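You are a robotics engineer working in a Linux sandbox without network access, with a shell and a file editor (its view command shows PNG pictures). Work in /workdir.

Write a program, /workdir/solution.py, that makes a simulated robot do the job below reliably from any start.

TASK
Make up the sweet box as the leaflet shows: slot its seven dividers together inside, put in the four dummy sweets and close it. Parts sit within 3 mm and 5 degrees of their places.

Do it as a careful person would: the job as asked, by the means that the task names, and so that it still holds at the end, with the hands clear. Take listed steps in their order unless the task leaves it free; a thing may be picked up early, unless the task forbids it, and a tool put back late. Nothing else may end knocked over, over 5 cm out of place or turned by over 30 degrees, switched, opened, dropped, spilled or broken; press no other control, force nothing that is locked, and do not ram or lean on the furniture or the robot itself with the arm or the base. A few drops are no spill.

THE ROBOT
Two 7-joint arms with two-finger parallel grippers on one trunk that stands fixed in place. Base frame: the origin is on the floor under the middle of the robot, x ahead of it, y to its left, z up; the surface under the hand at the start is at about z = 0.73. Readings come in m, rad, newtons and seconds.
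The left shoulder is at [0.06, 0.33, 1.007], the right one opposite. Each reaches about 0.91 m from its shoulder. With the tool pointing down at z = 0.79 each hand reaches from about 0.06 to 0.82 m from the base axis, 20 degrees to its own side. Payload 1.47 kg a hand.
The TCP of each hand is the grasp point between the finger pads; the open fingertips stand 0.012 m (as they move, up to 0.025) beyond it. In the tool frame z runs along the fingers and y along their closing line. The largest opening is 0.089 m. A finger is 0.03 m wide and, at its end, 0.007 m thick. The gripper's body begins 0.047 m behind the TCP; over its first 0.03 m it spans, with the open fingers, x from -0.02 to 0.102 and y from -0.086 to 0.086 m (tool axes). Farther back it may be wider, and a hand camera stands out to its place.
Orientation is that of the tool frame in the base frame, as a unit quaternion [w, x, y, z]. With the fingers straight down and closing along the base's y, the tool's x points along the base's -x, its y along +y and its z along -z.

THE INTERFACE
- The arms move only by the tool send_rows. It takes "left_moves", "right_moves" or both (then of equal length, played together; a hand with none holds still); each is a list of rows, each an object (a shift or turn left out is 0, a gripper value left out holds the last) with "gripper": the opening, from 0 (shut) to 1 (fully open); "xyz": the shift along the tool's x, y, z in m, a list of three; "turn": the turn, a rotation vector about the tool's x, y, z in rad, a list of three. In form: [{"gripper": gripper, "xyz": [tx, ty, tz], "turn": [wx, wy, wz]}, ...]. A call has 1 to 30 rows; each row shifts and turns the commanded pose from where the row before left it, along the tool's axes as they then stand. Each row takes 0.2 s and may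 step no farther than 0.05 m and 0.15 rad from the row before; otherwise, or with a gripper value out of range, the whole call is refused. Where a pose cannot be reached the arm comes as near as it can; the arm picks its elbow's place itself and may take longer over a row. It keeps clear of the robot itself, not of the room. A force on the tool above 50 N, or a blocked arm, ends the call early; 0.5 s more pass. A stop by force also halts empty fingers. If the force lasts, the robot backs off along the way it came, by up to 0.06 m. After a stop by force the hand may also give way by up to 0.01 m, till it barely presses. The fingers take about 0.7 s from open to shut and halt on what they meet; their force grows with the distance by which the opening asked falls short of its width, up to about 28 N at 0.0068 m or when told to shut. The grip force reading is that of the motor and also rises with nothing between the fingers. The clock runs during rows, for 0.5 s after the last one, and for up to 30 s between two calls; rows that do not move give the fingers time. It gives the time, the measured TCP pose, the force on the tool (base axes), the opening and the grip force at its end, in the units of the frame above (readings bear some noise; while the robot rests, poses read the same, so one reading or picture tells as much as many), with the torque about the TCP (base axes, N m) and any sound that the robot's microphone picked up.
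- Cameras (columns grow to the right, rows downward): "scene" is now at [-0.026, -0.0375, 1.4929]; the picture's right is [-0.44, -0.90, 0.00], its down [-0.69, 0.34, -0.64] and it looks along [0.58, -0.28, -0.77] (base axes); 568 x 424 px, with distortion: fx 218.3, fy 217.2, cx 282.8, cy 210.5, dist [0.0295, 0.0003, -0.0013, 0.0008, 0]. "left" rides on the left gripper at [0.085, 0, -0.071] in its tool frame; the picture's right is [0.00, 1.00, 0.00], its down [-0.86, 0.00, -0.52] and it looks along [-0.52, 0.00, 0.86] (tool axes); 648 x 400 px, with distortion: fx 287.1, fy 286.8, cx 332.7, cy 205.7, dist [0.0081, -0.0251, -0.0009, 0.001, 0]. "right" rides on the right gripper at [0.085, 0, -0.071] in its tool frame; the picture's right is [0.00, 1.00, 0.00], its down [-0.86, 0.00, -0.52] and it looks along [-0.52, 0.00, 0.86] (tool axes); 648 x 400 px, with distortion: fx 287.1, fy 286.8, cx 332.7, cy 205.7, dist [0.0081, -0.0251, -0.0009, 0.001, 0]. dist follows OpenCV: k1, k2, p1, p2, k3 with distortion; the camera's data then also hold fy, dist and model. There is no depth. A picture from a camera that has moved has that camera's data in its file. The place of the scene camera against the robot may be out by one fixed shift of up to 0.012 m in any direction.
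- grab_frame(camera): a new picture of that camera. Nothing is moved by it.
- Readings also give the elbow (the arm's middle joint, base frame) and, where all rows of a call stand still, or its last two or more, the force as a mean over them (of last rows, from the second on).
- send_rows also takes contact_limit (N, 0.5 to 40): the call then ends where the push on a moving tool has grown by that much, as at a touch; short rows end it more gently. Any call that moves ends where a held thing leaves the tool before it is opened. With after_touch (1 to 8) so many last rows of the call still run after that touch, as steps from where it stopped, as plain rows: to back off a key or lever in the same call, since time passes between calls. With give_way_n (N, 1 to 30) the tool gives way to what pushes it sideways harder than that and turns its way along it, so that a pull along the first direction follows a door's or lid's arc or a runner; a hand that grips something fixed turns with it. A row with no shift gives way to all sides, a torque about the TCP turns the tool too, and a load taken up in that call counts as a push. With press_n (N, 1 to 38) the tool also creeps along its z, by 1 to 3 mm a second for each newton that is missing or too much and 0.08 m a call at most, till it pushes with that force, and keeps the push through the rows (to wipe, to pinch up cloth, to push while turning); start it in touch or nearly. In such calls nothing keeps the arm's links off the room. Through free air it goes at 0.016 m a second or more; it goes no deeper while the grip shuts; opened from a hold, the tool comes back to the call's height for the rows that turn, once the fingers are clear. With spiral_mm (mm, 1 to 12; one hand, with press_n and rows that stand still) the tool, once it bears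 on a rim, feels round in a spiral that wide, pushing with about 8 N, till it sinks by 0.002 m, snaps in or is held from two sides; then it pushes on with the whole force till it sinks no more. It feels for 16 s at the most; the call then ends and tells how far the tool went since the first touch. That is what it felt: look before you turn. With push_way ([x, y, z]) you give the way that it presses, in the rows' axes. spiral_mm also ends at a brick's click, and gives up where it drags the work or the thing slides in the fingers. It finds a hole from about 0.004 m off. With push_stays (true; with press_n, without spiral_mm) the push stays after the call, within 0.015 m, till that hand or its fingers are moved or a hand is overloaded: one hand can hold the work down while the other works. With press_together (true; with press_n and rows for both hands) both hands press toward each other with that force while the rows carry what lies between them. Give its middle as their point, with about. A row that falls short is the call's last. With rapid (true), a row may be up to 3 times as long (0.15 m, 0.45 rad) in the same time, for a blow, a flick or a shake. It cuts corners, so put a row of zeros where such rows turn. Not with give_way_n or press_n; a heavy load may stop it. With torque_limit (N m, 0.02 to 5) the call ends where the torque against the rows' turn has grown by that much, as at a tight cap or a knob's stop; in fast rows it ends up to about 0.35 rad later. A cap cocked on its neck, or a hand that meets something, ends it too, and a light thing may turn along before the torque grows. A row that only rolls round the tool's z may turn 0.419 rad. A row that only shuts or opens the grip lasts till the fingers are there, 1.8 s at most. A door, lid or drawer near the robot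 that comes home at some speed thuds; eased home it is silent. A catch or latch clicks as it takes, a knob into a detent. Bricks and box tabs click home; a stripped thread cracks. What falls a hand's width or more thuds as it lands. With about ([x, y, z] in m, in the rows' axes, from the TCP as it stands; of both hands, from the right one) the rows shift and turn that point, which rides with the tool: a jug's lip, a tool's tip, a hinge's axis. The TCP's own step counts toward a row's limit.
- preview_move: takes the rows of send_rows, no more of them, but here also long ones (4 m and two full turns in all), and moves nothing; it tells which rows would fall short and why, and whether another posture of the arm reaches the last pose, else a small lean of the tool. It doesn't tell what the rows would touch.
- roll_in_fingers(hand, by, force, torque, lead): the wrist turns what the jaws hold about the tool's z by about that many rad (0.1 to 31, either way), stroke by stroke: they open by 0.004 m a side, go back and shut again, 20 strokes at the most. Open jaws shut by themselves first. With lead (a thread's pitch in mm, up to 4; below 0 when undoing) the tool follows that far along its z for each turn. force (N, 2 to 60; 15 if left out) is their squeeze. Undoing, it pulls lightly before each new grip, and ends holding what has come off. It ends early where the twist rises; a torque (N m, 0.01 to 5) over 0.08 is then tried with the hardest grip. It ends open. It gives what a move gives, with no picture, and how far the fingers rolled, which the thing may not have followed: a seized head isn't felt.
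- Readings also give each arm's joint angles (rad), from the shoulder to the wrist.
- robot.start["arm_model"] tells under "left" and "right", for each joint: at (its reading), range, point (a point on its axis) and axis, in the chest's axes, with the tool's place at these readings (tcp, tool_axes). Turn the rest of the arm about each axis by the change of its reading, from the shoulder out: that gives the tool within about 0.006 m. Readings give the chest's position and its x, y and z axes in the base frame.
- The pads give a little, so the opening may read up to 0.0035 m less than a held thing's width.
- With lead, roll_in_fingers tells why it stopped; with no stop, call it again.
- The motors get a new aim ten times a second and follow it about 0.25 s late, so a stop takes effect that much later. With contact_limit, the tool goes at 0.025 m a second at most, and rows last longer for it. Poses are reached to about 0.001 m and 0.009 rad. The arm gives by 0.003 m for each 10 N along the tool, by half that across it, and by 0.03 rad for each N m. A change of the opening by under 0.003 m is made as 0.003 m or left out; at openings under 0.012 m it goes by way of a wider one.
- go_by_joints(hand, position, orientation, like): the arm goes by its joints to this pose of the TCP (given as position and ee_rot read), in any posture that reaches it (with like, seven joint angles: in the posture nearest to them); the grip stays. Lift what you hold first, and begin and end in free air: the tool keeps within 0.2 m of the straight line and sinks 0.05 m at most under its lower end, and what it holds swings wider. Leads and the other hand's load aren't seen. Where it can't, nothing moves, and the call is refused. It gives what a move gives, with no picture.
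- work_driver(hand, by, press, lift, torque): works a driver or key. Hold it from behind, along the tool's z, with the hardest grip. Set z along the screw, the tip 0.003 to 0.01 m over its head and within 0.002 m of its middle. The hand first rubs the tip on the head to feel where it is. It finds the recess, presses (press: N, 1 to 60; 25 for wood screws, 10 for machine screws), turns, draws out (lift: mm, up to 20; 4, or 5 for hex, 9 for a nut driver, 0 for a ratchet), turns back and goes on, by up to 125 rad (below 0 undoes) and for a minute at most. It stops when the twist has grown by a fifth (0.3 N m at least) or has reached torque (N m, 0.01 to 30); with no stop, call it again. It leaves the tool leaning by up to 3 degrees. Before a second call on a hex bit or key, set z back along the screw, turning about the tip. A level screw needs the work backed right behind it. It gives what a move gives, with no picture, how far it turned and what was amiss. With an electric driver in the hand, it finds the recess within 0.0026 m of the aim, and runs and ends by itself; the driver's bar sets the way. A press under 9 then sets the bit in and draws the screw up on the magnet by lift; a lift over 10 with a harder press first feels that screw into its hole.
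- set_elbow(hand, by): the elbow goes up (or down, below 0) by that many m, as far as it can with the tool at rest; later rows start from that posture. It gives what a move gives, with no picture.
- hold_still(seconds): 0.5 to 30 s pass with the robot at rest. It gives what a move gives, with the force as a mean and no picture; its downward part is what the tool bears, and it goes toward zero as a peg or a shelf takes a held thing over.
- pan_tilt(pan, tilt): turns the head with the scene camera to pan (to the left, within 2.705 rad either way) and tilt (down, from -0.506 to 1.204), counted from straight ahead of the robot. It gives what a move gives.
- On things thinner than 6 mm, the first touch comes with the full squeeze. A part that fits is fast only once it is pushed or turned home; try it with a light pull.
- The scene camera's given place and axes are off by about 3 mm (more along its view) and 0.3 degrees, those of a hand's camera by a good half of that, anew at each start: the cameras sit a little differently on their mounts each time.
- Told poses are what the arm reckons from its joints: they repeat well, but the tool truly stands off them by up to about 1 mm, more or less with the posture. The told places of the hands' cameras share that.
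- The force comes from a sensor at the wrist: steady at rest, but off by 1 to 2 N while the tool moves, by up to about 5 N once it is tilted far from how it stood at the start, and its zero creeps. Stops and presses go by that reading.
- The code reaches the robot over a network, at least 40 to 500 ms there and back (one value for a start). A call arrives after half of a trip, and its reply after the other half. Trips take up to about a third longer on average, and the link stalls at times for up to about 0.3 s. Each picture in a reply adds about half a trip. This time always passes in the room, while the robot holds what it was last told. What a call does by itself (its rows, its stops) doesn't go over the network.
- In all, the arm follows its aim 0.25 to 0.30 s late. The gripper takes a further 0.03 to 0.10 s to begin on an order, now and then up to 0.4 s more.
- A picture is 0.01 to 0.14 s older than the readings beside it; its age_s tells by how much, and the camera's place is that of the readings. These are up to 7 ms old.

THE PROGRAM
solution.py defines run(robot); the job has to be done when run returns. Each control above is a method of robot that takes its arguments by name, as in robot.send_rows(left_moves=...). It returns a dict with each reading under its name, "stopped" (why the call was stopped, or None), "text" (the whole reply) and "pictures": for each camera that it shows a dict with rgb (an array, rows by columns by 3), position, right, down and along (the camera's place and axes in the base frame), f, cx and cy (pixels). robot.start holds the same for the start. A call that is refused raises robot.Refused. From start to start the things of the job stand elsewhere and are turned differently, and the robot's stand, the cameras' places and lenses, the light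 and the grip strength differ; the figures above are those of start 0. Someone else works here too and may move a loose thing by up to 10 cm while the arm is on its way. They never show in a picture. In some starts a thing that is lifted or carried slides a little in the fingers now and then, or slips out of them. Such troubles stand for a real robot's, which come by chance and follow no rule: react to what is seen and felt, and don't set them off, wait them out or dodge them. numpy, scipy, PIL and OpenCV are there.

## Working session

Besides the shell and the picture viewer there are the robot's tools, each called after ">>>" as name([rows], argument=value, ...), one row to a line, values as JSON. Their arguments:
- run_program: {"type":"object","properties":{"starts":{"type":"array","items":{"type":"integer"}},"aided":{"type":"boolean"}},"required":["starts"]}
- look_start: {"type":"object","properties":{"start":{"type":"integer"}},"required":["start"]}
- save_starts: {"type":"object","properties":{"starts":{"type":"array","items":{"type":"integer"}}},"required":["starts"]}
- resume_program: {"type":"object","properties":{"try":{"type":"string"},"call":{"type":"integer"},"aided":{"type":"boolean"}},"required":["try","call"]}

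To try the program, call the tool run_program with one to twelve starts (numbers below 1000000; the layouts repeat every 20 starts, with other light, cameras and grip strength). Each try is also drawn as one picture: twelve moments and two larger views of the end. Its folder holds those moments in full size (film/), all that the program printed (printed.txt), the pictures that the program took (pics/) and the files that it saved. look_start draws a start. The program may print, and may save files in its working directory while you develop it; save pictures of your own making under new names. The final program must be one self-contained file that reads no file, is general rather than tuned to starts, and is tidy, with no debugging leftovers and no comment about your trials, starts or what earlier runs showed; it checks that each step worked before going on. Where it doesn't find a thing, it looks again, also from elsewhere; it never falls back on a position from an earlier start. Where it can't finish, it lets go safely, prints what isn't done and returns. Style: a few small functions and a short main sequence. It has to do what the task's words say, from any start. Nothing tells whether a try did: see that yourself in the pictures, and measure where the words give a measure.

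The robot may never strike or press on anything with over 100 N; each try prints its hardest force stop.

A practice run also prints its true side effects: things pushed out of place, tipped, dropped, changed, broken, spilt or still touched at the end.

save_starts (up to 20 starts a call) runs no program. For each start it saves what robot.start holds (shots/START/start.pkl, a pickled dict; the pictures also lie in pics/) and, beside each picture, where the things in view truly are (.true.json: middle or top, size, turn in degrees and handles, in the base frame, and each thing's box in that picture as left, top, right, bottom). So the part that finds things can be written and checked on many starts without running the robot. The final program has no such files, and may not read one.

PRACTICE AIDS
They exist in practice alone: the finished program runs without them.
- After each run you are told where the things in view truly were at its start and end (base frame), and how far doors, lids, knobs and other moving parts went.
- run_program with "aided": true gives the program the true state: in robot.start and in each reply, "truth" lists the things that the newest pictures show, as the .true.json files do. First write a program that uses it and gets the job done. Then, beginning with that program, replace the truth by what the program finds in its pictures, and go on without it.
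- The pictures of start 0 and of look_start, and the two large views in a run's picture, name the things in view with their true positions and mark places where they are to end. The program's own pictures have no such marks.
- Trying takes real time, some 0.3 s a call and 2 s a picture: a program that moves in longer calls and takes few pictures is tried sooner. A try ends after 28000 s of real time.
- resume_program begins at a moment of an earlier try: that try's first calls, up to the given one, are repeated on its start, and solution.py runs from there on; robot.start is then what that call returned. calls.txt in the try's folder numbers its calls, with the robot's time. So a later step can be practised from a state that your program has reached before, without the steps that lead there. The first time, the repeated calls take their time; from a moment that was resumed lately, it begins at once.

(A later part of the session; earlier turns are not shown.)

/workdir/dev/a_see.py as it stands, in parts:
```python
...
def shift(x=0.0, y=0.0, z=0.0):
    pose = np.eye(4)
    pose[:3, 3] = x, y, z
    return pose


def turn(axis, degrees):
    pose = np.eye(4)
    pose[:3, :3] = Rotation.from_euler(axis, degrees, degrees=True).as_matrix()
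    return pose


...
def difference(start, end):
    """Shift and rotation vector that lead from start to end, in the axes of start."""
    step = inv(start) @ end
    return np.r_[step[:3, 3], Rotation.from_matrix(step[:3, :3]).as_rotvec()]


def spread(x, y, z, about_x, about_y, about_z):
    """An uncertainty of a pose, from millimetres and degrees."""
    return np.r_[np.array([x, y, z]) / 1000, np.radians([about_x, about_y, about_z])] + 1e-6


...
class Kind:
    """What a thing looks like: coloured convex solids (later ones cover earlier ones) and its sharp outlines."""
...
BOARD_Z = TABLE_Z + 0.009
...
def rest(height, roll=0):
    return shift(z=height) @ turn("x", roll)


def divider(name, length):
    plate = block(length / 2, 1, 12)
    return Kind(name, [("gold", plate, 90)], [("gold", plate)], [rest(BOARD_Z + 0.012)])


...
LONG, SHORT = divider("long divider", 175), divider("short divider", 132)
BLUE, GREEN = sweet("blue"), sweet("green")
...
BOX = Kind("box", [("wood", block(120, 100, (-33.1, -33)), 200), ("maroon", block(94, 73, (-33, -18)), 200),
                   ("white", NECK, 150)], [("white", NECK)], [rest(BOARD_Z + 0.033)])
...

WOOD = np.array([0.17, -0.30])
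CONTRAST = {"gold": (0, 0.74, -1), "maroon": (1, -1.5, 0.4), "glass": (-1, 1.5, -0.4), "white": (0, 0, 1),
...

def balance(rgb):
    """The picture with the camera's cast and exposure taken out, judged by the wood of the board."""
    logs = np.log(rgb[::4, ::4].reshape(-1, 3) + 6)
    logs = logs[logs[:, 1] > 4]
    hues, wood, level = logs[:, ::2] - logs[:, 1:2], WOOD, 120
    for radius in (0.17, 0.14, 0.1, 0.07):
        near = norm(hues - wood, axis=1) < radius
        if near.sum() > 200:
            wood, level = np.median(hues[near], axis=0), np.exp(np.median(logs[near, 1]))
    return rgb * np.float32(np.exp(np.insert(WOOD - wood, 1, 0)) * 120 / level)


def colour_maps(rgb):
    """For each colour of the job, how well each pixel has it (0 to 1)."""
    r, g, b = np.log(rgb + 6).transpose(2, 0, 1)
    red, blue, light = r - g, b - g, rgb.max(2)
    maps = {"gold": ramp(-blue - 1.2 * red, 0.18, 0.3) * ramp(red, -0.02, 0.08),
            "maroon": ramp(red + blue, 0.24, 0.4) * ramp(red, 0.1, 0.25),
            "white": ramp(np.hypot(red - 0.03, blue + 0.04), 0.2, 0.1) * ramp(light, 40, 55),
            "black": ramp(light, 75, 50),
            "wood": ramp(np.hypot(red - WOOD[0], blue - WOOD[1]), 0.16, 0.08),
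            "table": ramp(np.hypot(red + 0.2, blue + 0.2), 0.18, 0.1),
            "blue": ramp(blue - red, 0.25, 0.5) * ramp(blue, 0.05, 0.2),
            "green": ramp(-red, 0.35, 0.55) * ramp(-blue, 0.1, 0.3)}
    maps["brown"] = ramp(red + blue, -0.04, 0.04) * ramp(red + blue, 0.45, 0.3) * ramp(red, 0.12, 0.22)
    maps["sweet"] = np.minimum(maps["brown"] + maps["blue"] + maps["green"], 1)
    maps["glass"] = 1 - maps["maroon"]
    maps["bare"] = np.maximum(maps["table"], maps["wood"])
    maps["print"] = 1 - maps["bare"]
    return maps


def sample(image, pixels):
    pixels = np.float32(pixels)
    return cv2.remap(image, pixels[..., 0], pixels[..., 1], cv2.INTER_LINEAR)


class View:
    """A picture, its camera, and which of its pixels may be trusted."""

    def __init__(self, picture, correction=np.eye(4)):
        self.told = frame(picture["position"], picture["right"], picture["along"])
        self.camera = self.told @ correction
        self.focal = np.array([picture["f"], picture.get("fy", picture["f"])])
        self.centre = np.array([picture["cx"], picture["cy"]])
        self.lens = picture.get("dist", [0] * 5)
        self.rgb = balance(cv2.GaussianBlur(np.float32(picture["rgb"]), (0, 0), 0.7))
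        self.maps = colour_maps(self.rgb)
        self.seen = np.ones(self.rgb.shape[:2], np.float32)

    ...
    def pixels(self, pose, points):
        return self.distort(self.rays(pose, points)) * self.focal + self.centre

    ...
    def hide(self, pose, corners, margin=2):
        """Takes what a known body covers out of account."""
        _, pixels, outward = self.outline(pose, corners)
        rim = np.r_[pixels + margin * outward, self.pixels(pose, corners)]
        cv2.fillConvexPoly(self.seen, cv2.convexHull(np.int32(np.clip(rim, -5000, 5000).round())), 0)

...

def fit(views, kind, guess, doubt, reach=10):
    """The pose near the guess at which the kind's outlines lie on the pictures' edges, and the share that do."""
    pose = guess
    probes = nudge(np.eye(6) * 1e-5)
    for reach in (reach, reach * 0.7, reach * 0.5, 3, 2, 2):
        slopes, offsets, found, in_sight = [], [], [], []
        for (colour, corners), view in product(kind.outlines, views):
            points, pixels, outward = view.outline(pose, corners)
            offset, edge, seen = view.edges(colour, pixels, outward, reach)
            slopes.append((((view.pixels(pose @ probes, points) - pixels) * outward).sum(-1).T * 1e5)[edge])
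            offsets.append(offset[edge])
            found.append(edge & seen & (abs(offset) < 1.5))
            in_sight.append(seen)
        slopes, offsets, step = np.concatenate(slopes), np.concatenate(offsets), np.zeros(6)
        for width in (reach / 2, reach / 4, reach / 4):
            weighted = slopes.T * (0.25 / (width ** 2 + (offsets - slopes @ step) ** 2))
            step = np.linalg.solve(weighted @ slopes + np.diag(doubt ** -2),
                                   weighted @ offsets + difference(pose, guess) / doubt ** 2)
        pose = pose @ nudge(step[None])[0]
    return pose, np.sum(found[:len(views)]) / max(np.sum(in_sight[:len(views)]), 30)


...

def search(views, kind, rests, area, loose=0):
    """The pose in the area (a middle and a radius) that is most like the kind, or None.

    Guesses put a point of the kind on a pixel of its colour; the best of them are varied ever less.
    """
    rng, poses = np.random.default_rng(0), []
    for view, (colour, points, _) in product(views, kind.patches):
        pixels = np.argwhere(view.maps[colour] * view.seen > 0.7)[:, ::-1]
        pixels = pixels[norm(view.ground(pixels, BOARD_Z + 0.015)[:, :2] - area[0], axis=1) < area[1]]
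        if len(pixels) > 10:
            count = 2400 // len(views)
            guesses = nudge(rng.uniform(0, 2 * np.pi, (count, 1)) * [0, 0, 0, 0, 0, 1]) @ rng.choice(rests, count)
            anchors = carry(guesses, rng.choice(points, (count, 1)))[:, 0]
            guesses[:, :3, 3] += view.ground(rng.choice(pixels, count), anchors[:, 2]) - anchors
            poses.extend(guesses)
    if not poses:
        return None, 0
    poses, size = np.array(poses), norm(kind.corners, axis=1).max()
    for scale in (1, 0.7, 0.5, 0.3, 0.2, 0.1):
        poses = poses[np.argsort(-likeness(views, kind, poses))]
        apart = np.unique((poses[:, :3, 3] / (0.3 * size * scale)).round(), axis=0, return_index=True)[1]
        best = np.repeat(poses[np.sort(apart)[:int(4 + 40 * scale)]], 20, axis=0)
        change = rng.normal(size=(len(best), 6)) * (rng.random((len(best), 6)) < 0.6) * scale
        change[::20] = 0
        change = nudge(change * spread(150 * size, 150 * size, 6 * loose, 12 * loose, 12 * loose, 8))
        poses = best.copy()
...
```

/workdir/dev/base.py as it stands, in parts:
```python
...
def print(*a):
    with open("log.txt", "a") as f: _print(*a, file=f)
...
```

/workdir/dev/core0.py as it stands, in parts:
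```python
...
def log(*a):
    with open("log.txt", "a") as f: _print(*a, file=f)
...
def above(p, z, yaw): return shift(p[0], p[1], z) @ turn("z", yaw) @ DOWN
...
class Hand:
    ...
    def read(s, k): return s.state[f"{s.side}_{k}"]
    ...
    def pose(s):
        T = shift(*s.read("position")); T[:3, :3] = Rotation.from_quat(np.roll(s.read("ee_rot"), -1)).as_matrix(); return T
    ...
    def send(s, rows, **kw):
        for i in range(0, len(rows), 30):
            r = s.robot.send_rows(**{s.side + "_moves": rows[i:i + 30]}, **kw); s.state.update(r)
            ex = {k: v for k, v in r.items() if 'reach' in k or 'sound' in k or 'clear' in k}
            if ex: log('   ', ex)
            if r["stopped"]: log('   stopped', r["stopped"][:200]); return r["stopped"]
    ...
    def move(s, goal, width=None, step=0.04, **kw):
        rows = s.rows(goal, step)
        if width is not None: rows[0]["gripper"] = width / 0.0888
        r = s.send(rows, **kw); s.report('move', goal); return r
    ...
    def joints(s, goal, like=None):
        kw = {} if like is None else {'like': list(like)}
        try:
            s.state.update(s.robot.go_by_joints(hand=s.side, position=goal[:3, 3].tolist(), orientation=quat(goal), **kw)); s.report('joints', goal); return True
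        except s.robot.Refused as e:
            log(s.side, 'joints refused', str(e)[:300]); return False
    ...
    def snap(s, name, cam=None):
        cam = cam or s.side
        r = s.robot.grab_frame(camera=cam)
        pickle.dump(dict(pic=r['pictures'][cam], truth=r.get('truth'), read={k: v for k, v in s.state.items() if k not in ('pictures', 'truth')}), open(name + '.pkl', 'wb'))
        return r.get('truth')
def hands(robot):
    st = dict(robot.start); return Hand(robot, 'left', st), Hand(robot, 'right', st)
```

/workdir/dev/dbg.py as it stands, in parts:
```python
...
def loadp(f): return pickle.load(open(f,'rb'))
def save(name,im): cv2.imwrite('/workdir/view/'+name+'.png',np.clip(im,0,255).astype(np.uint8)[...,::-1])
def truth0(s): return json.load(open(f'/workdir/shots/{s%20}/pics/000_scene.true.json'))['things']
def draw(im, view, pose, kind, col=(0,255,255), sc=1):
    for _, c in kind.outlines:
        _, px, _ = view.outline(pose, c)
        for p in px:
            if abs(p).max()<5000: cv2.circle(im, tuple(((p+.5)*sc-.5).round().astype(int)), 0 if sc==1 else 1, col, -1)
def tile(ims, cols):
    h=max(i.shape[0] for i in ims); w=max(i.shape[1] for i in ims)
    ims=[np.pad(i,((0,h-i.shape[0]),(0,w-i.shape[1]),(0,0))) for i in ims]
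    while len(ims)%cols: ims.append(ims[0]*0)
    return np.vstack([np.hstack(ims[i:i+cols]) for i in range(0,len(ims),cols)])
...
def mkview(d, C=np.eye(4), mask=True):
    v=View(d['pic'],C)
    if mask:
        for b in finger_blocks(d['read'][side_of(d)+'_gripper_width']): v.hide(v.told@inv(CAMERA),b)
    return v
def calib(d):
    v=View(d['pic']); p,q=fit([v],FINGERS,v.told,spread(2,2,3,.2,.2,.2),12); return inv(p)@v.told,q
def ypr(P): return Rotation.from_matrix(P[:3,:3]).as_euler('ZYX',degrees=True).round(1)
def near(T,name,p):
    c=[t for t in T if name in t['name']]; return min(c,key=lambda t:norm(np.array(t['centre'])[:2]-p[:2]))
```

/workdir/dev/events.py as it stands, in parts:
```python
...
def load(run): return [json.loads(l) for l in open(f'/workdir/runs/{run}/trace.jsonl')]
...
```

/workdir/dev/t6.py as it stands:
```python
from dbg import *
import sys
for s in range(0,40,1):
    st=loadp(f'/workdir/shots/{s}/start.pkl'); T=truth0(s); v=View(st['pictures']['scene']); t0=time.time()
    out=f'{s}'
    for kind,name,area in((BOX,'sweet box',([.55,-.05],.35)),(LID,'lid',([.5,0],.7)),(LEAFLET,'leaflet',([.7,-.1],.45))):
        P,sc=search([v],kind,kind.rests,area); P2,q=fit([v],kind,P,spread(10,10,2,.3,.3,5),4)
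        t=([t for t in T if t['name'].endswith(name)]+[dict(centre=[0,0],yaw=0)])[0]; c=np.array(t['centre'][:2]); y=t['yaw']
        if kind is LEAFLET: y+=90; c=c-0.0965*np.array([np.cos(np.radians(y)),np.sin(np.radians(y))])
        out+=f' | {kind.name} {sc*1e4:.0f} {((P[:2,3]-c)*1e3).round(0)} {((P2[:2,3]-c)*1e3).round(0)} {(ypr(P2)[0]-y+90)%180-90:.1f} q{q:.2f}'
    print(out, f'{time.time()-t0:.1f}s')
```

View /workdir/view/m.png

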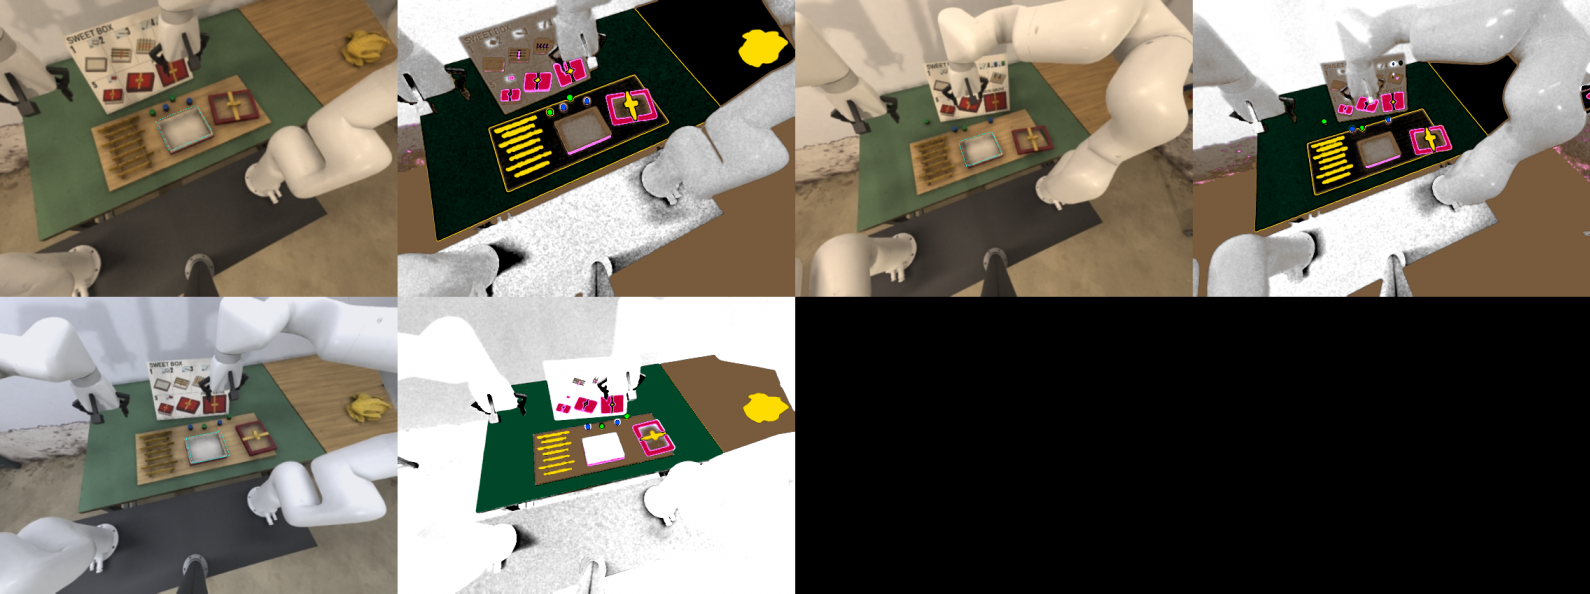

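```bash
cd /workdir/dev; python3 - <<'E'
s=open('a_see.py').read()
a=s.index('def balance'); b=s.index('def colour_maps')
s=s[:a]+'''def balance(colours):
    """Gains that take a camera's cast and exposure out, from colours seen on the table and its wooden board."""
    logs = np.log(colours + 6)
    hues = logs[:, ::2] - logs[:, 1:2]
    casts = np.array(list(product(np.arange(-0.16, 0.17, 0.01), repeat=2)))
    wood, table = (norm(hues - hue - casts[:, None], axis=2) < 0.04 for hue in (WOOD_HUE, TABLE_HUE))
    best = np.argmax(np.sqrt(wood.sum(1)) + np.sqrt(table.sum(1)))
    level = np.median(np.r_[colours[wood[best], 1], colours[table[best], 1] * 1.35, 120])
    return np.float32(np.exp(np.insert(-casts[best], 1, 0)) * 120 / level)


'''+s[b:]
s=s.replace('WOOD = np.array([0.17, -0.30])','WOOD_HUE, TABLE_HUE = (0.17, -0.30), (-0.2, -0.2)')
s=s.replace('red - WOOD[0], blue - WOOD[1]','red - WOOD_HUE[0], blue - WOOD_HUE[1]').replace('red + 0.2, blue + 0.2','red - TABLE_HUE[0], blue - TABLE_HUE[1]')
s=s.replace('def __init__(self, picture, correction=np.eye(4)):','def __init__(self, picture, correction=np.eye(4), gains=None):')
s=s.replace('''        self.rgb = balance(cv2.GaussianBlur(np.float32(picture["rgb"]), (0, 0), 0.7))
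''','''        rgb = cv2.GaussianBlur(np.float32(picture["rgb"]), (0, 0), 0.7)
        if gains is None:
            table = self.pixels(shift(z=BOARD_Z), np.mgrid[0.32:0.75:0.012, -0.5:0.4:0.012, 0:1].reshape(3, -1).T)
            colours = sample(rgb, table[None])[0]
            gains = balance(colours[colours.min(1) > 20])
        self.gains, self.rgb = gains, rgb * gains
''')
open('a_see.py','w').write(s)
E
cat > t8.py <<'E'
from dbg import *
for s in range(0,40,4):
    st=loadp(f'/workdir/shots/{s}/start.pkl'); out=''
    for cam in st['pictures']:
        v=View(st['pictures'][cam]); l=np.log(v.rgb+6); h=l[...,::2]-l[...,1:2]
        px=v.pixels(shift(z=BOARD_Z), np.mgrid[0.32:0.75:0.012, -0.5:0.4:0.012, 0:1].reshape(3, -1).T)[None]
        H=sample(np.float32(h),px)[0]; G=sample(v.rgb,px)[0][:,1]
        for ref in(WOOD_HUE,TABLE_HUE):
            k=norm(H-ref,axis=1)<0.08; out+=f' {np.median(H[k],0).round(3)} {np.median(G[k]):.0f}' if k.sum() else ' -'
        out+=' |'
    print(out)
E
python3 t8.py; python3 t6.py | cut -c1-200 | awk '{print}' | cut -d'|' -f1,2,4
```

```text
 [ 0.16 -0.31] 110 [-0.218 -0.212] 92 | [ 0.154 -0.302] 122 [-0.21  -0.206] 82 | [ 0.18  -0.305] 105 [-0.194 -0.205] 92 |
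 [ 0.165 -0.296] 113 [-0.207 -0.2  ] 90 | [ 0.169 -0.306] 115 [-0.209 -0.209] 91 | [ 0.158 -0.306] 107 [-0.223 -0.206] 92 |
 [ 0.169 -0.302] 112 [-0.214 -0.203] 91 | [ 0.157 -0.294] 118 [-0.201 -0.2  ] 90 | [ 0.167 -0.295] 108 [-0.206 -0.196] 91 |
 [ 0.161 -0.294] 112 [-0.216 -0.193] 92 | [ 0.162 -0.297] 115 [-0.207 -0.203] 91 | [ 0.156 -0.303] 102 [-0.217 -0.204] 92 |
 [ 0.185 -0.315] 101 [-0.198 -0.221] 92 | [ 0.16  -0.303] 113 [-0.208 -0.209] 100 | [ 0.168 -0.303] 105 [-0.206 -0.204] 91 |
 [ 0.175 -0.309] 108 [-0.212 -0.21 ] 95 | [ 0.17  -0.307] 109 [-0.202 -0.211] 99 | [ 0.174 -0.301] 100 [-0.203 -0.201] 92 |
 [ 0.168 -0.308] 111 [-0.209 -0.21 ] 91 | [ 0.168 -0.298] 113 [-0.206 -0.202] 91 | [ 0.154 -0.292] 102 [-0.226 -0.192] 94 |
 [ 0.162 -0.297] 112 [-0.217 -0.197] 91 | [ 0.173 -0.289] 112 [-0.198 -0.194] 93 | [ 0.163 -0.297] 104 [-0.205 -0.2  ] 92 |
 [ 0.168 -0.299] 117 [-0.212 -0.201] 88 | [ 0.155 -0.297] 120 [-0.226 -0.199] 87 | [ 0.159 -0.3  ] 107 [-0.212 -0.2  ] 91 |
 [ 0.171 -0.312] 103 [-0.208 -0.215] 93 | [ 0.161 -0.294] 107 [-0.214 -0.201] 101 | [ 0.158 -0.289] 101 [-0.213 -0.194] 94 |
0 | box 292 [ 4. -8.] [ 6. -6.] 0.2 q1.00 | leaflet 674 [12. -5.] [ 7. -3.] -0.5 q0.53 1.1s
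1 | box 304 [4. 4.] [3. 3.] -0.1 q1.00 | leaflet 678 [-9. 31.] [6. 6.] -0.3 q0.51 1.1s
2 | box 294 [1. 5.] [-1. 11.] 0.0 q1.00 | leaflet 698 [ 1. 22.] [-2. 10.] 0.1 q0.48 1.0s
3 | box 321 [-4.  6.] [-5.  4.] -0.1 q1.00 | leaflet 703 [-2. 10.] [-1.  4.] -0.4 q0.56 1.1s
4 | box 295 [-4. -8.] [-6. -3.] -0.2 q0.99 | leaflet 715 [-4.  6.] [-5. -0.] -0.7 q0.60 1.1s
5 | box 321 [-10.  -6.] [-9. -2.] 0.0 q1.00 | leaflet 729 [-11.   2.] [-7. -3.] 0.1 q0.46 1.1s
6 | box 289 [ 2. 11.] [-0. 11.] 0.0 q0.99 | leaflet 633 [-1. 42.] [ 5. 13.] -0.5 q0.42 1.1s
7 | box 269 [ 7. -6.] [ 6. -4.] 0.5 q0.98 | leaflet 716 [  5. -10.] [ 7. -4.] -0.3 q0.59 1.0s
8 | box 290 [12. -3.] [11. -4.] 0.7 q1.00 | leaflet 672 [16. -2.] [15. -2.] -0.4 q0.49 1.1s
9 | box 277 [ 2. -1.] [ 4. -2.] 0.3 q0.94 | leaflet 593 [-24.  24.] [5. 3.] -1.0 q0.41 1.0s
10 | box 309 [-6. -4.] [-6. -6.] 0.0 q0.98 | leaflet 727 [-10.  -8.] [-6. -6.] 0.1 q0.60 1.1s
11 | box 286 [1. 9.] [-2.  9.] 0.3 q1.00 | leaflet 750 [ 4. 16.] [ 5. 13.] -0.2 q0.43 1.1s
12 | box 309 [-7.  2.] [-6.  2.] -0.1 q0.99 | leaflet 732 [-7.  7.] [-5.  2.] -1.0 q0.62 1.0s
13 | box 311 [-10.   6.] [-10.   7.] 0.2 q0.99 | leaflet 691 [697. -64.] [699. -70.] -82.6 q0.47 1.1s
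14 | box 299 [1. 1.] [2. 2.] 0.3 q1.00 | leaflet 675 [4. 4.] [4. 3.] 0.5 q0.47 1.1s
15 | box 288 [-1.  6.] [-1.  2.] -0.4 q0.91 | leaflet 639 [-2. 18.] [4. 7.] -0.2 q0.39 1.1s
16 | box 280 [11. -3.] [10. -3.] 0.0 q1.00 | leaflet 678 [10.  7.] [10. -2.] -0.6 q0.61 1.1s
17 | box 265 [1. 4.] [-0. 10.] -0.1 q1.00 | leaflet 680 [718. -75.] [721. -84.] -77.0 q0.41 1.0s
18 | box 295 [-5.  9.] [-4. 11.] 0.0 q1.00 | leaflet 716 [-1. 16.] [-2. 11.] -0.3 q0.46 1.1s
19 | box 327 [-12.  -1.] [-11.  -2.] 0.1 q1.00 | leaflet 735 [-13.  -9.] [-9. -1.] 0.8 q0.47 1.0s
20 | box 309 [-13.  -6.] [-13.  -2.] 0.2 q1.00 | leaflet 700 [-17.  -3.] [-13.  -1.] -0.2 q0.49 1.1s
21 | box 304 [10.  9.] [10.  8.] 0.0 q1.00 | leaflet 668 [-1. 38.] [13. 10.] -0.3 q0.50 1.0s
22 | box 291 [-4. -1.] [-6.  1.] 0.0 q1.00 | leaflet 678 [-0.  6.] [-5.  1.] -0.1 q0.54 1.0s
23 | box 301 [ 2. -4.] [ 2. -5.] 0.7 q1.00 | leaflet 677 [ 4. -1.] [ 6. -5.] 0.0 q0.61 0.9s
24 | box 332 [9. 1.] [10.  1.] 0.0 q1.00 | leaflet 740 [12.  4.] [12.  3.] -1.1 q0.61 1.0s
25 | box 306 [-0.  9.] [1. 5.] 0.5 q1.00 | leaflet 690 [ 2. 10.] [6. 9.] 0.3 q0.41 1.0s
26 | box 269 [ 3. -8.] [-1. -3.] -0.2 q0.99 | leaflet 636 [-17.   1.] [-0. -4.] -0.4 q0.46 1.0s
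27 | box 285 [-9. -1.] [-8.  1.] 0.0 q1.00 | leaflet 720 [-10.  -2.] [-8.  1.] -0.3 q0.49 1.0s
28 | box 309 [ 5. -2.] [ 7. -1.] 0.5 q1.00 | leaflet 694 [ 7. -1.] [8. 0.] 0.3 q0.47 1.0s
29 | box 266 [ 3. -0.] [ 4. -3.] -0.9 q0.98 | leaflet 658 [-22.  15.] [ 2. -1.] -1.9 q0.49 0.9s
30 | box 309 [ 9. -6.] [ 9. -6.] -0.2 q1.00 | leaflet 720 [12. -1.] [10. -6.] 0.0 q0.57 0.9s
31 | box 303 [-1. -1.] [-1. -1.] -0.1 q1.00 | leaflet 751 [ 2. 11.] [2. 0.] -0.7 q0.54 1.0s
32 | box 319 [-5. -1.] [-4. -1.] 0.0 q1.00 | leaflet 738 [-3.  5.] [-3. -1.] -0.3 q0.59 0.9s
33 | box 292 [ 9. -0.] [9. 0.] 0.1 q0.98 | leaflet 676 [714. -75.] [717. -75.] -84.3 q0.49 1.0s
34 | box 292 [3. 7.] [3. 8.] -0.1 q1.00 | leaflet 687 [-1. 32.] [ 2. 11.] 0.0 q0.42 0.9s
35 | box 301 [-6. -3.] [-6. -5.] -0.2 q1.00 | leaflet 621 [-8. 11.] [-2. -5.] -0.5 q0.42 1.0s
36 | box 334 [-9.  8.] [-8. 10.] 0.1 q1.00 | leaflet 708 [-25.  23.] [-8. 11.] 0.0 q0.62 0.9s
37 | box 271 [8. 1.] [9. 2.] 0.1 q1.00 | leaflet 677 [731. -84.] [731. -90.] -76.9 q0.42 0.9s
38 | box 310 [-5. -1.] [-4.  3.] 0.4 q1.00 | leaflet 729 [-5.  7.] [-3.  4.] 0.4 q0.49 0.9s
39 | box 335 [-4. -8.] [-3. -8.] -0.2 q1.00 | leaflet 682 [ -6. -12.] [-2. -9.] 0.5 q0.46 0.9s
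```

```bash
cd /workdir/dev; sed -i 's/WOOD_HUE, TABLE_HUE = (0.17, -0.30), (-0.2, -0.2)/WOOD_HUE, TABLE_HUE = (0.165, -0.3), (-0.21, -0.2)/; s/\* 1.35, 120/* 1.25, 120/' a_see.py
cat > t9.py <<'E'
from dbg import *
import glob
for s,c in ((1,(0.415,-0.105)),(4,(0.365,-0.055)),(11,(0.415,-0.055))):
    for h in('left','right'):
        D=[loadp(f'/workdir/runs/005_start{s}/{h}_{i}.pkl') for i in range(5)]
        Cs=[calib(d) for d in D]; dd=np.array([difference(np.eye(4),C) for C,q in Cs])*1e3
        print(s,h,'cal',dd.mean(0).round(2),dd.std(0).round(2),'q',np.round([q for C,q in Cs],2))
        E=[]
        for d in D:
            v=mkview(d,Cs[0][0]); G=shift(c[0]+.004,c[1]-.005,.772)@turn('z',91)
            P,q=fit([v],BOX,G,spread(8,8,2,.2,.2,3)); E.append(np.r_[(P[:3,3]-[*c,.772])*1e3,ypr(P)-[90,0,0],q])
        print('     box',np.mean(E,0).round(2),np.std(E,0).round(2))
import pickle; x=pickle.load(open('bundle_x.pkl','rb')); print((x[9:45].reshape(6,6)*1e3).round(2))
E
python3 t9.py
```

```text
1 left cal [ 0.74  1.92 -2.49 -0.71  0.12 -1.29] [0.03 0.02 0.08 0.12 0.22 0.77] q [0.54 0.6  0.61 0.49 0.51]
     box [-0.13  0.21  0.45  0.06 -0.02  0.04  0.98] [0.36 0.18 0.11 0.05 0.04 0.08 0.02]
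1 right cal [ 2.13  1.45 -2.25 -0.47  0.46 -0.45] [0.01 0.02 0.03 0.14 0.09 0.3 ] q [0.51 0.6  0.59 0.59 0.46]
     box [-0.35 -0.89 -0.14  0.16 -0.02  0.02  0.89] [0.29 1.65 0.35 0.05 0.04 0.1  0.19]
4 left cal [ 2.07  1.51 -4.95 -0.61  0.75 -1.12] [0.02 0.03 0.04 0.08 0.23 0.45] q [0.59 0.61 0.62 0.59 0.56]
     box [-0.62  0.44  0.41 -0.12 -0.06 -0.04  0.99] [0.1  0.27 0.24 0.04 0.12 0.14 0.02]
4 right cal [ 1.78  0.31  1.91  0.25  0.19 -0.15] [0.03 0.03 0.02 0.14 0.19 0.25] q [0.59 0.62 0.6  0.52 0.46]
     box [-0.49  0.38  0.25  0.32  0.04 -0.    0.97] [0.12 0.15 0.21 0.04 0.14 0.15 0.04]
11 left cal [-0.27  0.77 -1.35 -0.19  0.21  0.15] [0.03 0.03 0.04 0.1  0.19 0.24] q [0.6  0.6  0.59 0.57 0.54]
     box [ 0.39  1.09  0.46 -0.08 -0.08 -0.06  0.99] [0.19 0.18 0.17 0.04 0.12 0.16 0.02]
11 right cal [-0.87 -1.45  1.14  0.3  -0.02  0.43] [0.01 0.04 0.02 0.15 0.13 0.3 ] q [0.6  0.59 0.6  0.59 0.42]
     box [ 0.61 -0.6   0.2  -0.14 -0.04 -0.06  0.88] [0.11 1.7  0.13 0.05 0.08 0.1  0.22]
[[ 0.99  1.91 -2.36 -0.39 -1.87 -1.15]
 [ 2.35  1.68 -2.25  1.94 -0.79  1.3 ]
 [ 1.88  1.93 -5.02  3.64  1.41 -2.68]
 [ 2.39  0.59  1.96  3.4  -3.94  2.63]
 [-0.35  1.31 -1.45  5.24  0.23 -0.89]
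 [-1.09 -1.34  1.14  1.43  0.99 -1.06]]
```

```bash
cd /workdir/dev; python3 - <<'E'
s=open('a_see.py').read()
s=s.replace('''    return Kind(name, [("gold", plate, 90)], [("gold", plate)], [rest(BOARD_Z + 0.012)])''',
'''    rests = [rest(BOARD_Z + 0.012)] * 4 + [rest(BOARD_Z + z, 90) for z in (0.001, 0.012, 0.028)]
    return Kind(name, [("gold", plate, 90)], [("gold", plate)], rests)''')
s=s.replace('def fit(views, kind, guess, doubt, reach=10):','def fit(views, kind, guess, doubt):')
s=s.replace('''    for reach in (reach, reach * 0.7, reach * 0.5, 3, 2, 2):''','''    far = 2 * doubt[:2].max() * views[0].focal[0] / max(norm(guess[:3, 3] - views[0].camera[:3, 3]), 0.1)
    for reach in np.geomspace(np.clip(far, 3, 30), 2, 7):''')
s=s.replace('def search(views, kind, rests, area, loose=0):','def search(views, kind, area):').replace('rng.choice(rests, count)','rng.choice(kind.rests, count)')
s=s.replace('    poses, size = np.array(poses), norm(kind.corners, axis=1).max()','    poses, size, loose = np.array(poses), norm(kind.corners, axis=1).max(), len(kind.rests) > 1')
open('a_see.py','w').write(s)
s=open('dbg.py').read().replace('.2),12); return','.2)); return'); open('dbg.py','w').write(s)
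E
cat > t10.py <<'E'
from dbg import *
import sys
def survey(views,kinds,area,T,ims):
    for _ in range(9):
        t0=time.time()
        (pose,score),kind=max(((search(views,k,area),k) for k in kinds),key=lambda r:r[0][1])
        if score<(3e-4 if kinds[0] is LONG else 1e-4): print('   end',score*1e4); break
        P,q=fit(views,kind,pose,spread(3,3,3,6,4,4))
        t=near(T,kinds[0].name.split()[1],P[:3,3])
        print('  ',kind.name,f'{score*1e4:.1f}',((pose[:3,3]-t['centre'])*1e3).round(1),ypr(pose),'fit',((P[:3,3]-t['centre'])*1e3).round(1),ypr(P),f'q{q:.2f}',t['name'],t['tilt'],f'{time.time()-t0:.1f}s')
        for v,im in zip(views,ims): draw(im,v,P,kind); v.hide(P,kind.corners,3)
out=[]
for run,name,kinds,o in (('014_start27','rack',(LONG,SHORT),(.035,.235)),('014_start28','rack',(LONG,SHORT),(.035,.235)),('014_start27','behind',(BLUE,GREEN),(.14,0)),('014_start28','farleft',(BLUE,GREEN),(.17,.22)),('014_start22','behind',(BLUE,GREEN),(.14,0)),('011_start29','v',(LONG,SHORT),(.095,.235))):
    D=[loadp(f'/workdir/runs/{run}/{name}{i}.pkl') for i in range(3)]; C,q=calib(D[0]); views=[mkview(d,C) for d in D]
    T=truth0(int(run.split('start')[1])); box=np.array(near(T,'sweet box',np.zeros(2))['centre'][:2])
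    if name=='v': T=D[0]['truth']
    print(run,name); ims=[v.rgb.copy() for v in views]
    survey(views,kinds,(box+o,0.2),T,ims); out+=ims[:2]
save('m',cv2.resize(tile(out,4),None,fx=0.7,fy=0.7,interpolation=cv2.INTER_AREA))
E
python3 t10.py
```

```text
014_start27 rack
   long divider 25.0 [ 11.1   1.4 -11.9] [88.   3.8 87.2] fit [ 9.1  0.8 -9.8] [89.4  0.8 88.6] q0.70 long divider 0 0.3s
   long divider 24.5 [-1.3 -7.9  0.2] [91.3 -1.6  6.4] fit [-0.9  0.8  0.4] [90.1  0.   1.8] q0.87 long divider 0 0.3s
   short divider 19.0 [ 13.3   3.4 -14.3] [-89.1   1.7  91.6] fit [ 10.4   1.1 -11.2] [-89.5   1.   90.6] q0.60 short divider 0 0.3s
   short divider 15.2 [-0.7 -0.5  0.3] [-89.8  -1.   -3. ] fit [-1.2  0.7  1.3] [-89.9  -0.1  -2.1] q0.89 short divider 0 0.3s
   short divider 11.2 [ 0.1  0.9 -0.2] [-90.1  -2.5  -0.6] fit [-0.7  0.8  1.1] [-89.9  -0.1  -0.7] q0.91 short divider 0 0.3s
   long divider 11.2 [-0.6 -4.8 -0.1] [91.  -1.7  8.4] fit [-1.   0.6  0.9] [90.1 -0.1  1.5] q0.77 long divider 0 0.3s
   short divider 4.8 [-0.3 -0.4 -2.3] [-90.3  -5.2  -3.3] fit [-0.8  0.8 -0.5] [-90.1  -1.5  -1. ] q0.94 short divider 0 0.3s
   end 0.30766393456335744
014_start28 rack
   long divider 24.1 [2.2 1.3 0.4] [-95.7  -6.3  -4. ] fit [ 1.3 -0.2  0.7] [-90.3  -0.4   0.5] q0.90 long divider 0 0.3s
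   long divider 22.6 [ 2.3 -5.  -1.8] [93.8 -5.7  2. ] fit [ 1.3 -0.5  0.9] [90.2 -0.1  1. ] q0.91 long divider 0 0.3s
   short divider 18.0 [ 13.    0.4 -12.9] [-88.8   2.   -5.8] fit [ 5.1 -0.2 -3.9] [-89.6   0.9   0.6] q0.71 short divider 0 0.3s
   short divider 14.9 [ 2.1 -0.9 -0.4] [-88.2   3.3  -2.9] fit [ 0.9 -0.4  2.1] [-89.9   0.2  -1.4] q0.89 short divider 0 0.3s
   short divider 10.8 [ 1.4 -3.2  1.7] [89.9 -3.3  2.5] fit [ 1.4 -0.5  1.8] [90.1 -0.2 -0.2] q0.92 short divider 0 0.3s
   long divider 10.3 [ 1.5 -4.5 -0.8] [89.3 -0.1  0.6] fit [ 0.9 -0.6  2.2] [90.  -0.1 -0.9] q0.95 long divider 0 0.3s
   short divider 4.9 [  3.4   0.8 -10.3] [-90.1   3.7  -1.8] fit [ 2.5 -0.1 -6.7] [-89.7   1.8  -1.1] q0.87 short divider 0 0.2s
   end 0.23638855621310123
014_start27 behind
   blue sweet 5.0 [0.3 0.3 1.8] [-98.9 -19.9  11.7] fit [-0.3 -0.3  0.7] [-98.6  -5.5   4.1] q0.91 blue dummy sweet 0 0.4s
   blue sweet 4.2 [-1.5 -1.1  1. ] [-21.7 -10.5  11.5] fit [-0.5 -1.3 -0.5] [-20.9  -3.1   1.6] q0.90 blue dummy sweet 0 0.4s
   green sweet 3.5 [ 3.2  2.9 -6.7] [-25.   -8.3  17.7] fit [-0.3 -1.2 -1.2] [-23.9  -3.2   4. ] q0.57 green dummy sweet 0 0.4s
   end -0.34074631955565393
014_start28 farleft
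   green sweet 2.5 [ 4.4  2.5 -6.1] [-37.9  -3.5 140.7] fit [ 2.5  0.2 -1. ] [-42.2  -0.7 151.7] q0.74 green dummy sweet 180 0.4s
   end 0.12103903905201897
014_start22 behind
   blue sweet 4.2 [ 0.1 -0.9 -1.7] [-28.9  -5.   -2.1] fit [-0.5 -0.2  0.1] [-27.3  -0.6  -0.5] q0.93 blue dummy sweet 0 0.4s
   green sweet 4.1 [ 0.5  0.7 -1.2] [-14.6 -10.3  -2.4] fit [-0.5  0.2  0.1] [-14.3  -4.9  -3.2] q0.57 green dummy sweet 0 0.4s
   blue sweet 3.9 [ 1.5  2.3 -4.1] [-52.5  -1.4  13. ] fit [-0.6  0.1 -0.5] [-53.    0.1  -0.1] q0.89 blue dummy sweet 0 0.4s
   green sweet 3.2 [ 3.8 -0.8 -4.7] [-87.2  -5.8  17.3] fit [ 1.4 -0.9 -1.7] [-87.7  -5.    9.4] q0.59 green dummy sweet 0 0.3s
   end -0.17965523561385646
011_start29 v
   short divider 30.1 [ 1.5  1.3 -6.8] [-88.    7.5  94.2] fit [-0.2 -0.8 -1.2] [-90.1   0.6  91.6] q0.94 short divider 90 0.3s
   end 1.1890052894829646
```

```bash
cd /workdir/dev
cat > ex10.py <<'E'
LIKE = [.27, -.744, -.538, 2.482, -.358, 1.346, -1.62]
def home(h): h.joints(above((0.33, h.sign * 0.45), 1.0, h.sign * 90), LIKE)
def run(robot):
    L, R = hands(robot)
    tr = robot.start['truth']
    box = np.array([t for t in tr if t['name'] == 'sweet box'][0]['centre'][:2])
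    for h in (L, R): h.move(shift(z=0.02) @ h.pose, 0.0888); home(h)
    L.snap('scene', 'scene')
    last = L
    for name, o in (('rack', (0.035, 0.235)), ('farleft', (0.2, 0.22)), ('behind', (0.15, 0.02)), ('right', (0.13, -0.2))):
        p = box + o
        h = L if p[1] > 0 else R
        if h is not last: home(last); last = h
        az = np.degrees(np.arctan2(p[1] - h.sign * 0.33, p[0] - 0.06))
        for k, d in enumerate((15, 75, 135)):
            h.move(above(p, 0.95, az + h.sign * d) @ shift(x=0.03)); h.send([{'xyz': [0, 0, 0]}]); h.snap(f'{name}{k}')
E
cat core0.py ex10.py > ../solution.py
```

```text
(no output)
```

>>> run_program(starts=[28,29,39], aided=true)

```text
start 28: the program ran to its end; ended at 55 s after 42 calls; force stops 0; side effects: none; picture: runs/015_start28/film.png
truly, at the start (base frame, m): long divider middle [0.328, 0.03, 0.751], turned -90.0 degrees; long divider middle [0.436, 0.03, 0.751], turned -90.0 degrees; long divider middle [0.508, 0.03, 0.751], turned -90.0 degrees; short divider middle [0.292, 0.03, 0.751], turned -90.0 degrees; short divider middle [0.364, 0.03, 0.751], turned -90.0 degrees; short divider middle [0.4, 0.03, 0.751], turned -90.0 degrees; short divider middle [0.472, 0.03, 0.751], turned -90.0 degrees; green dummy sweet middle [0.597, 0.107, 0.744], turned 135.0 degrees; blue dummy sweet middle [0.501, -0.433, 0.753], turned 53.0 degrees; green dummy sweet middle [0.522, -0.258, 0.753], turned -36.0 degrees; blue dummy sweet middle [0.516, -0.314, 0.753], turned 11.0 degrees; window lid middle [0.325, -0.517, 0.758], turned 93.0 degrees; sweet box middle [0.365, -0.205, 0.755], turned -90.0 degrees; divider board middle [0.4, -0.205, 0.739], turned -90.0 degrees; sweet box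 leaflet middle [0.704, -0.28, 0.863], turned -78.0 degrees
truly, at the end (base frame, m): long divider middle [0.328, 0.03, 0.751], turned -90.0 degrees; long divider middle [0.436, 0.03, 0.751], turned -90.0 degrees; long divider middle [0.508, 0.03, 0.751], turned -90.0 degrees; short divider middle [0.292, 0.03, 0.751], turned -90.0 degrees; short divider middle [0.364, 0.03, 0.751], turned -90.0 degrees; short divider middle [0.4, 0.03, 0.751], turned -90.0 degrees; short divider middle [0.472, 0.03, 0.751], turned -90.0 degrees; green dummy sweet middle [0.597, 0.107, 0.744], turned 135.0 degrees; blue dummy sweet middle [0.501, -0.433, 0.753], turned 53.0 degrees; green dummy sweet middle [0.522, -0.258, 0.753], turned -36.0 degrees; blue dummy sweet middle [0.516, -0.314, 0.753], turned 11.0 degrees; window lid middle [0.325, -0.517, 0.758], turned 93.0 degrees; sweet box leaflet middle [0.704, -0.28, 0.863], turned -78.0 degrees; divider board middle [0.4, -0.205, 0.739], turned -90.0 degrees; sweet box middle [0.365, -0.205, 0.755], turned -90.0 degrees

start 29: the program ran to its end; ended at 60 s after 42 calls; force stops 0; side effects: none; picture: runs/015_start29/film.png
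truly, at the start (base frame, m): long divider middle [0.478, 0.18, 0.751], turned -90.0 degrees; long divider middle [0.586, 0.18, 0.751], turned -90.0 degrees; long divider middle [0.658, 0.18, 0.751], turned -90.0 degrees; short divider middle [0.442, 0.18, 0.751], turned -90.0 degrees; short divider middle [0.514, 0.18, 0.751], turned -90.0 degrees; short divider middle [0.55, 0.18, 0.751], turned -90.0 degrees; short divider middle [0.622, 0.18, 0.751], turned -90.0 degrees; green dummy sweet middle [0.65, 0.035, 0.753], turned 90.0 degrees; blue dummy sweet middle [0.637, -0.21, 0.753], turned -37.0 degrees; green dummy sweet middle [0.634, -0.151, 0.753], turned -134.0 degrees; blue dummy sweet middle [0.65, -0.025, 0.753], turned 90.0 degrees; window lid middle [0.484, -0.308, 0.758], turned 143.0 degrees; sweet box middle [0.515, -0.055, 0.755], turned -90.0 degrees; divider board middle [0.55, -0.055, 0.739], turned -90.0 degrees
truly, at the end (base frame, m): long divider middle [0.478, 0.18, 0.751], turned -90.0 degrees; long divider middle [0.586, 0.18, 0.751], turned -90.0 degrees; long divider middle [0.658, 0.18, 0.751], turned -90.0 degrees; short divider middle [0.442, 0.18, 0.751], turned -90.0 degrees; short divider middle [0.514, 0.18, 0.751], turned -90.0 degrees; short divider middle [0.55, 0.18, 0.751], turned -90.0 degrees; short divider middle [0.622, 0.18, 0.751], turned -90.0 degrees; green dummy sweet middle [0.65, 0.035, 0.753], turned 90.0 degrees; blue dummy sweet middle [0.637, -0.21, 0.753], turned -37.0 degrees; green dummy sweet middle [0.634, -0.151, 0.753], turned -134.0 degrees; blue dummy sweet middle [0.65, -0.025, 0.753], turned 90.0 degrees; window lid middle [0.484, -0.308, 0.758], turned 143.0 degrees; sweet box leaflet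 middle [0.822, -0.087, 0.863], turned -87.0 degrees; divider board middle [0.55, -0.055, 0.739], turned -90.0 degrees; sweet box middle [0.515, -0.055, 0.755], turned -90.0 degrees

start 39: the program ran to its end; ended at 57 s after 42 calls; force stops 0; side effects: none; picture: runs/015_start39/film.png
truly, at the start (base frame, m): long divider middle [0.328, 0.18, 0.751], turned -90.0 degrees; long divider middle [0.436, 0.18, 0.751], turned -90.0 degrees; long divider middle [0.508, 0.18, 0.751], turned -90.0 degrees; short divider middle [0.292, 0.18, 0.751], turned -90.0 degrees; short divider middle [0.364, 0.18, 0.751], turned -90.0 degrees; short divider middle [0.4, 0.18, 0.751], turned -90.0 degrees; short divider middle [0.472, 0.18, 0.751], turned -90.0 degrees; green dummy sweet middle [0.603, 0.26, 0.744], turned -63.0 degrees; blue dummy sweet middle [0.537, -0.019, 0.753], turned 90.0 degrees; green dummy sweet middle [0.527, -0.214, 0.753], turned -21.0 degrees; blue dummy sweet middle [0.485, -0.044, 0.753], turned 23.0 degrees; window lid middle [0.362, -0.357, 0.758], turned -26.0 degrees; sweet box middle [0.365, -0.055, 0.755], turned -90.0 degrees; divider board middle [0.4, -0.055, 0.739], turned -90.0 degrees; sweet box leaflet middle [0.709, -0.018, 0.863], turned -100.0 degrees
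truly, at the end (base frame, m): long divider middle [0.328, 0.18, 0.751], turned -90.0 degrees; long divider middle [0.436, 0.18, 0.751], turned -90.0 degrees; long divider middle [0.508, 0.18, 0.751], turned -90.0 degrees; short divider middle [0.292, 0.18, 0.751], turned -90.0 degrees; short divider middle [0.364, 0.18, 0.751], turned -90.0 degrees; short divider middle [0.4, 0.18, 0.751], turned -90.0 degrees; short divider middle [0.472, 0.18, 0.751], turned -90.0 degrees; green dummy sweet middle [0.603, 0.26, 0.744], turned -63.0 degrees; blue dummy sweet middle [0.537, -0.019, 0.753], turned 90.0 degrees; green dummy sweet middle [0.527, -0.214, 0.753], turned -21.0 degrees; blue dummy sweet middle [0.485, -0.044, 0.753], turned 23.0 degrees; window lid middle [0.362, -0.357, 0.758], turned -26.0 degrees; divider board middle [0.4, -0.055, 0.739], turned -90.0 degrees; sweet box middle [0.365, -0.055, 0.755], turned -90.0 degrees; sweet box leaflet middle [0.709, -0.018, 0.863], turned -100.0 degrees
```

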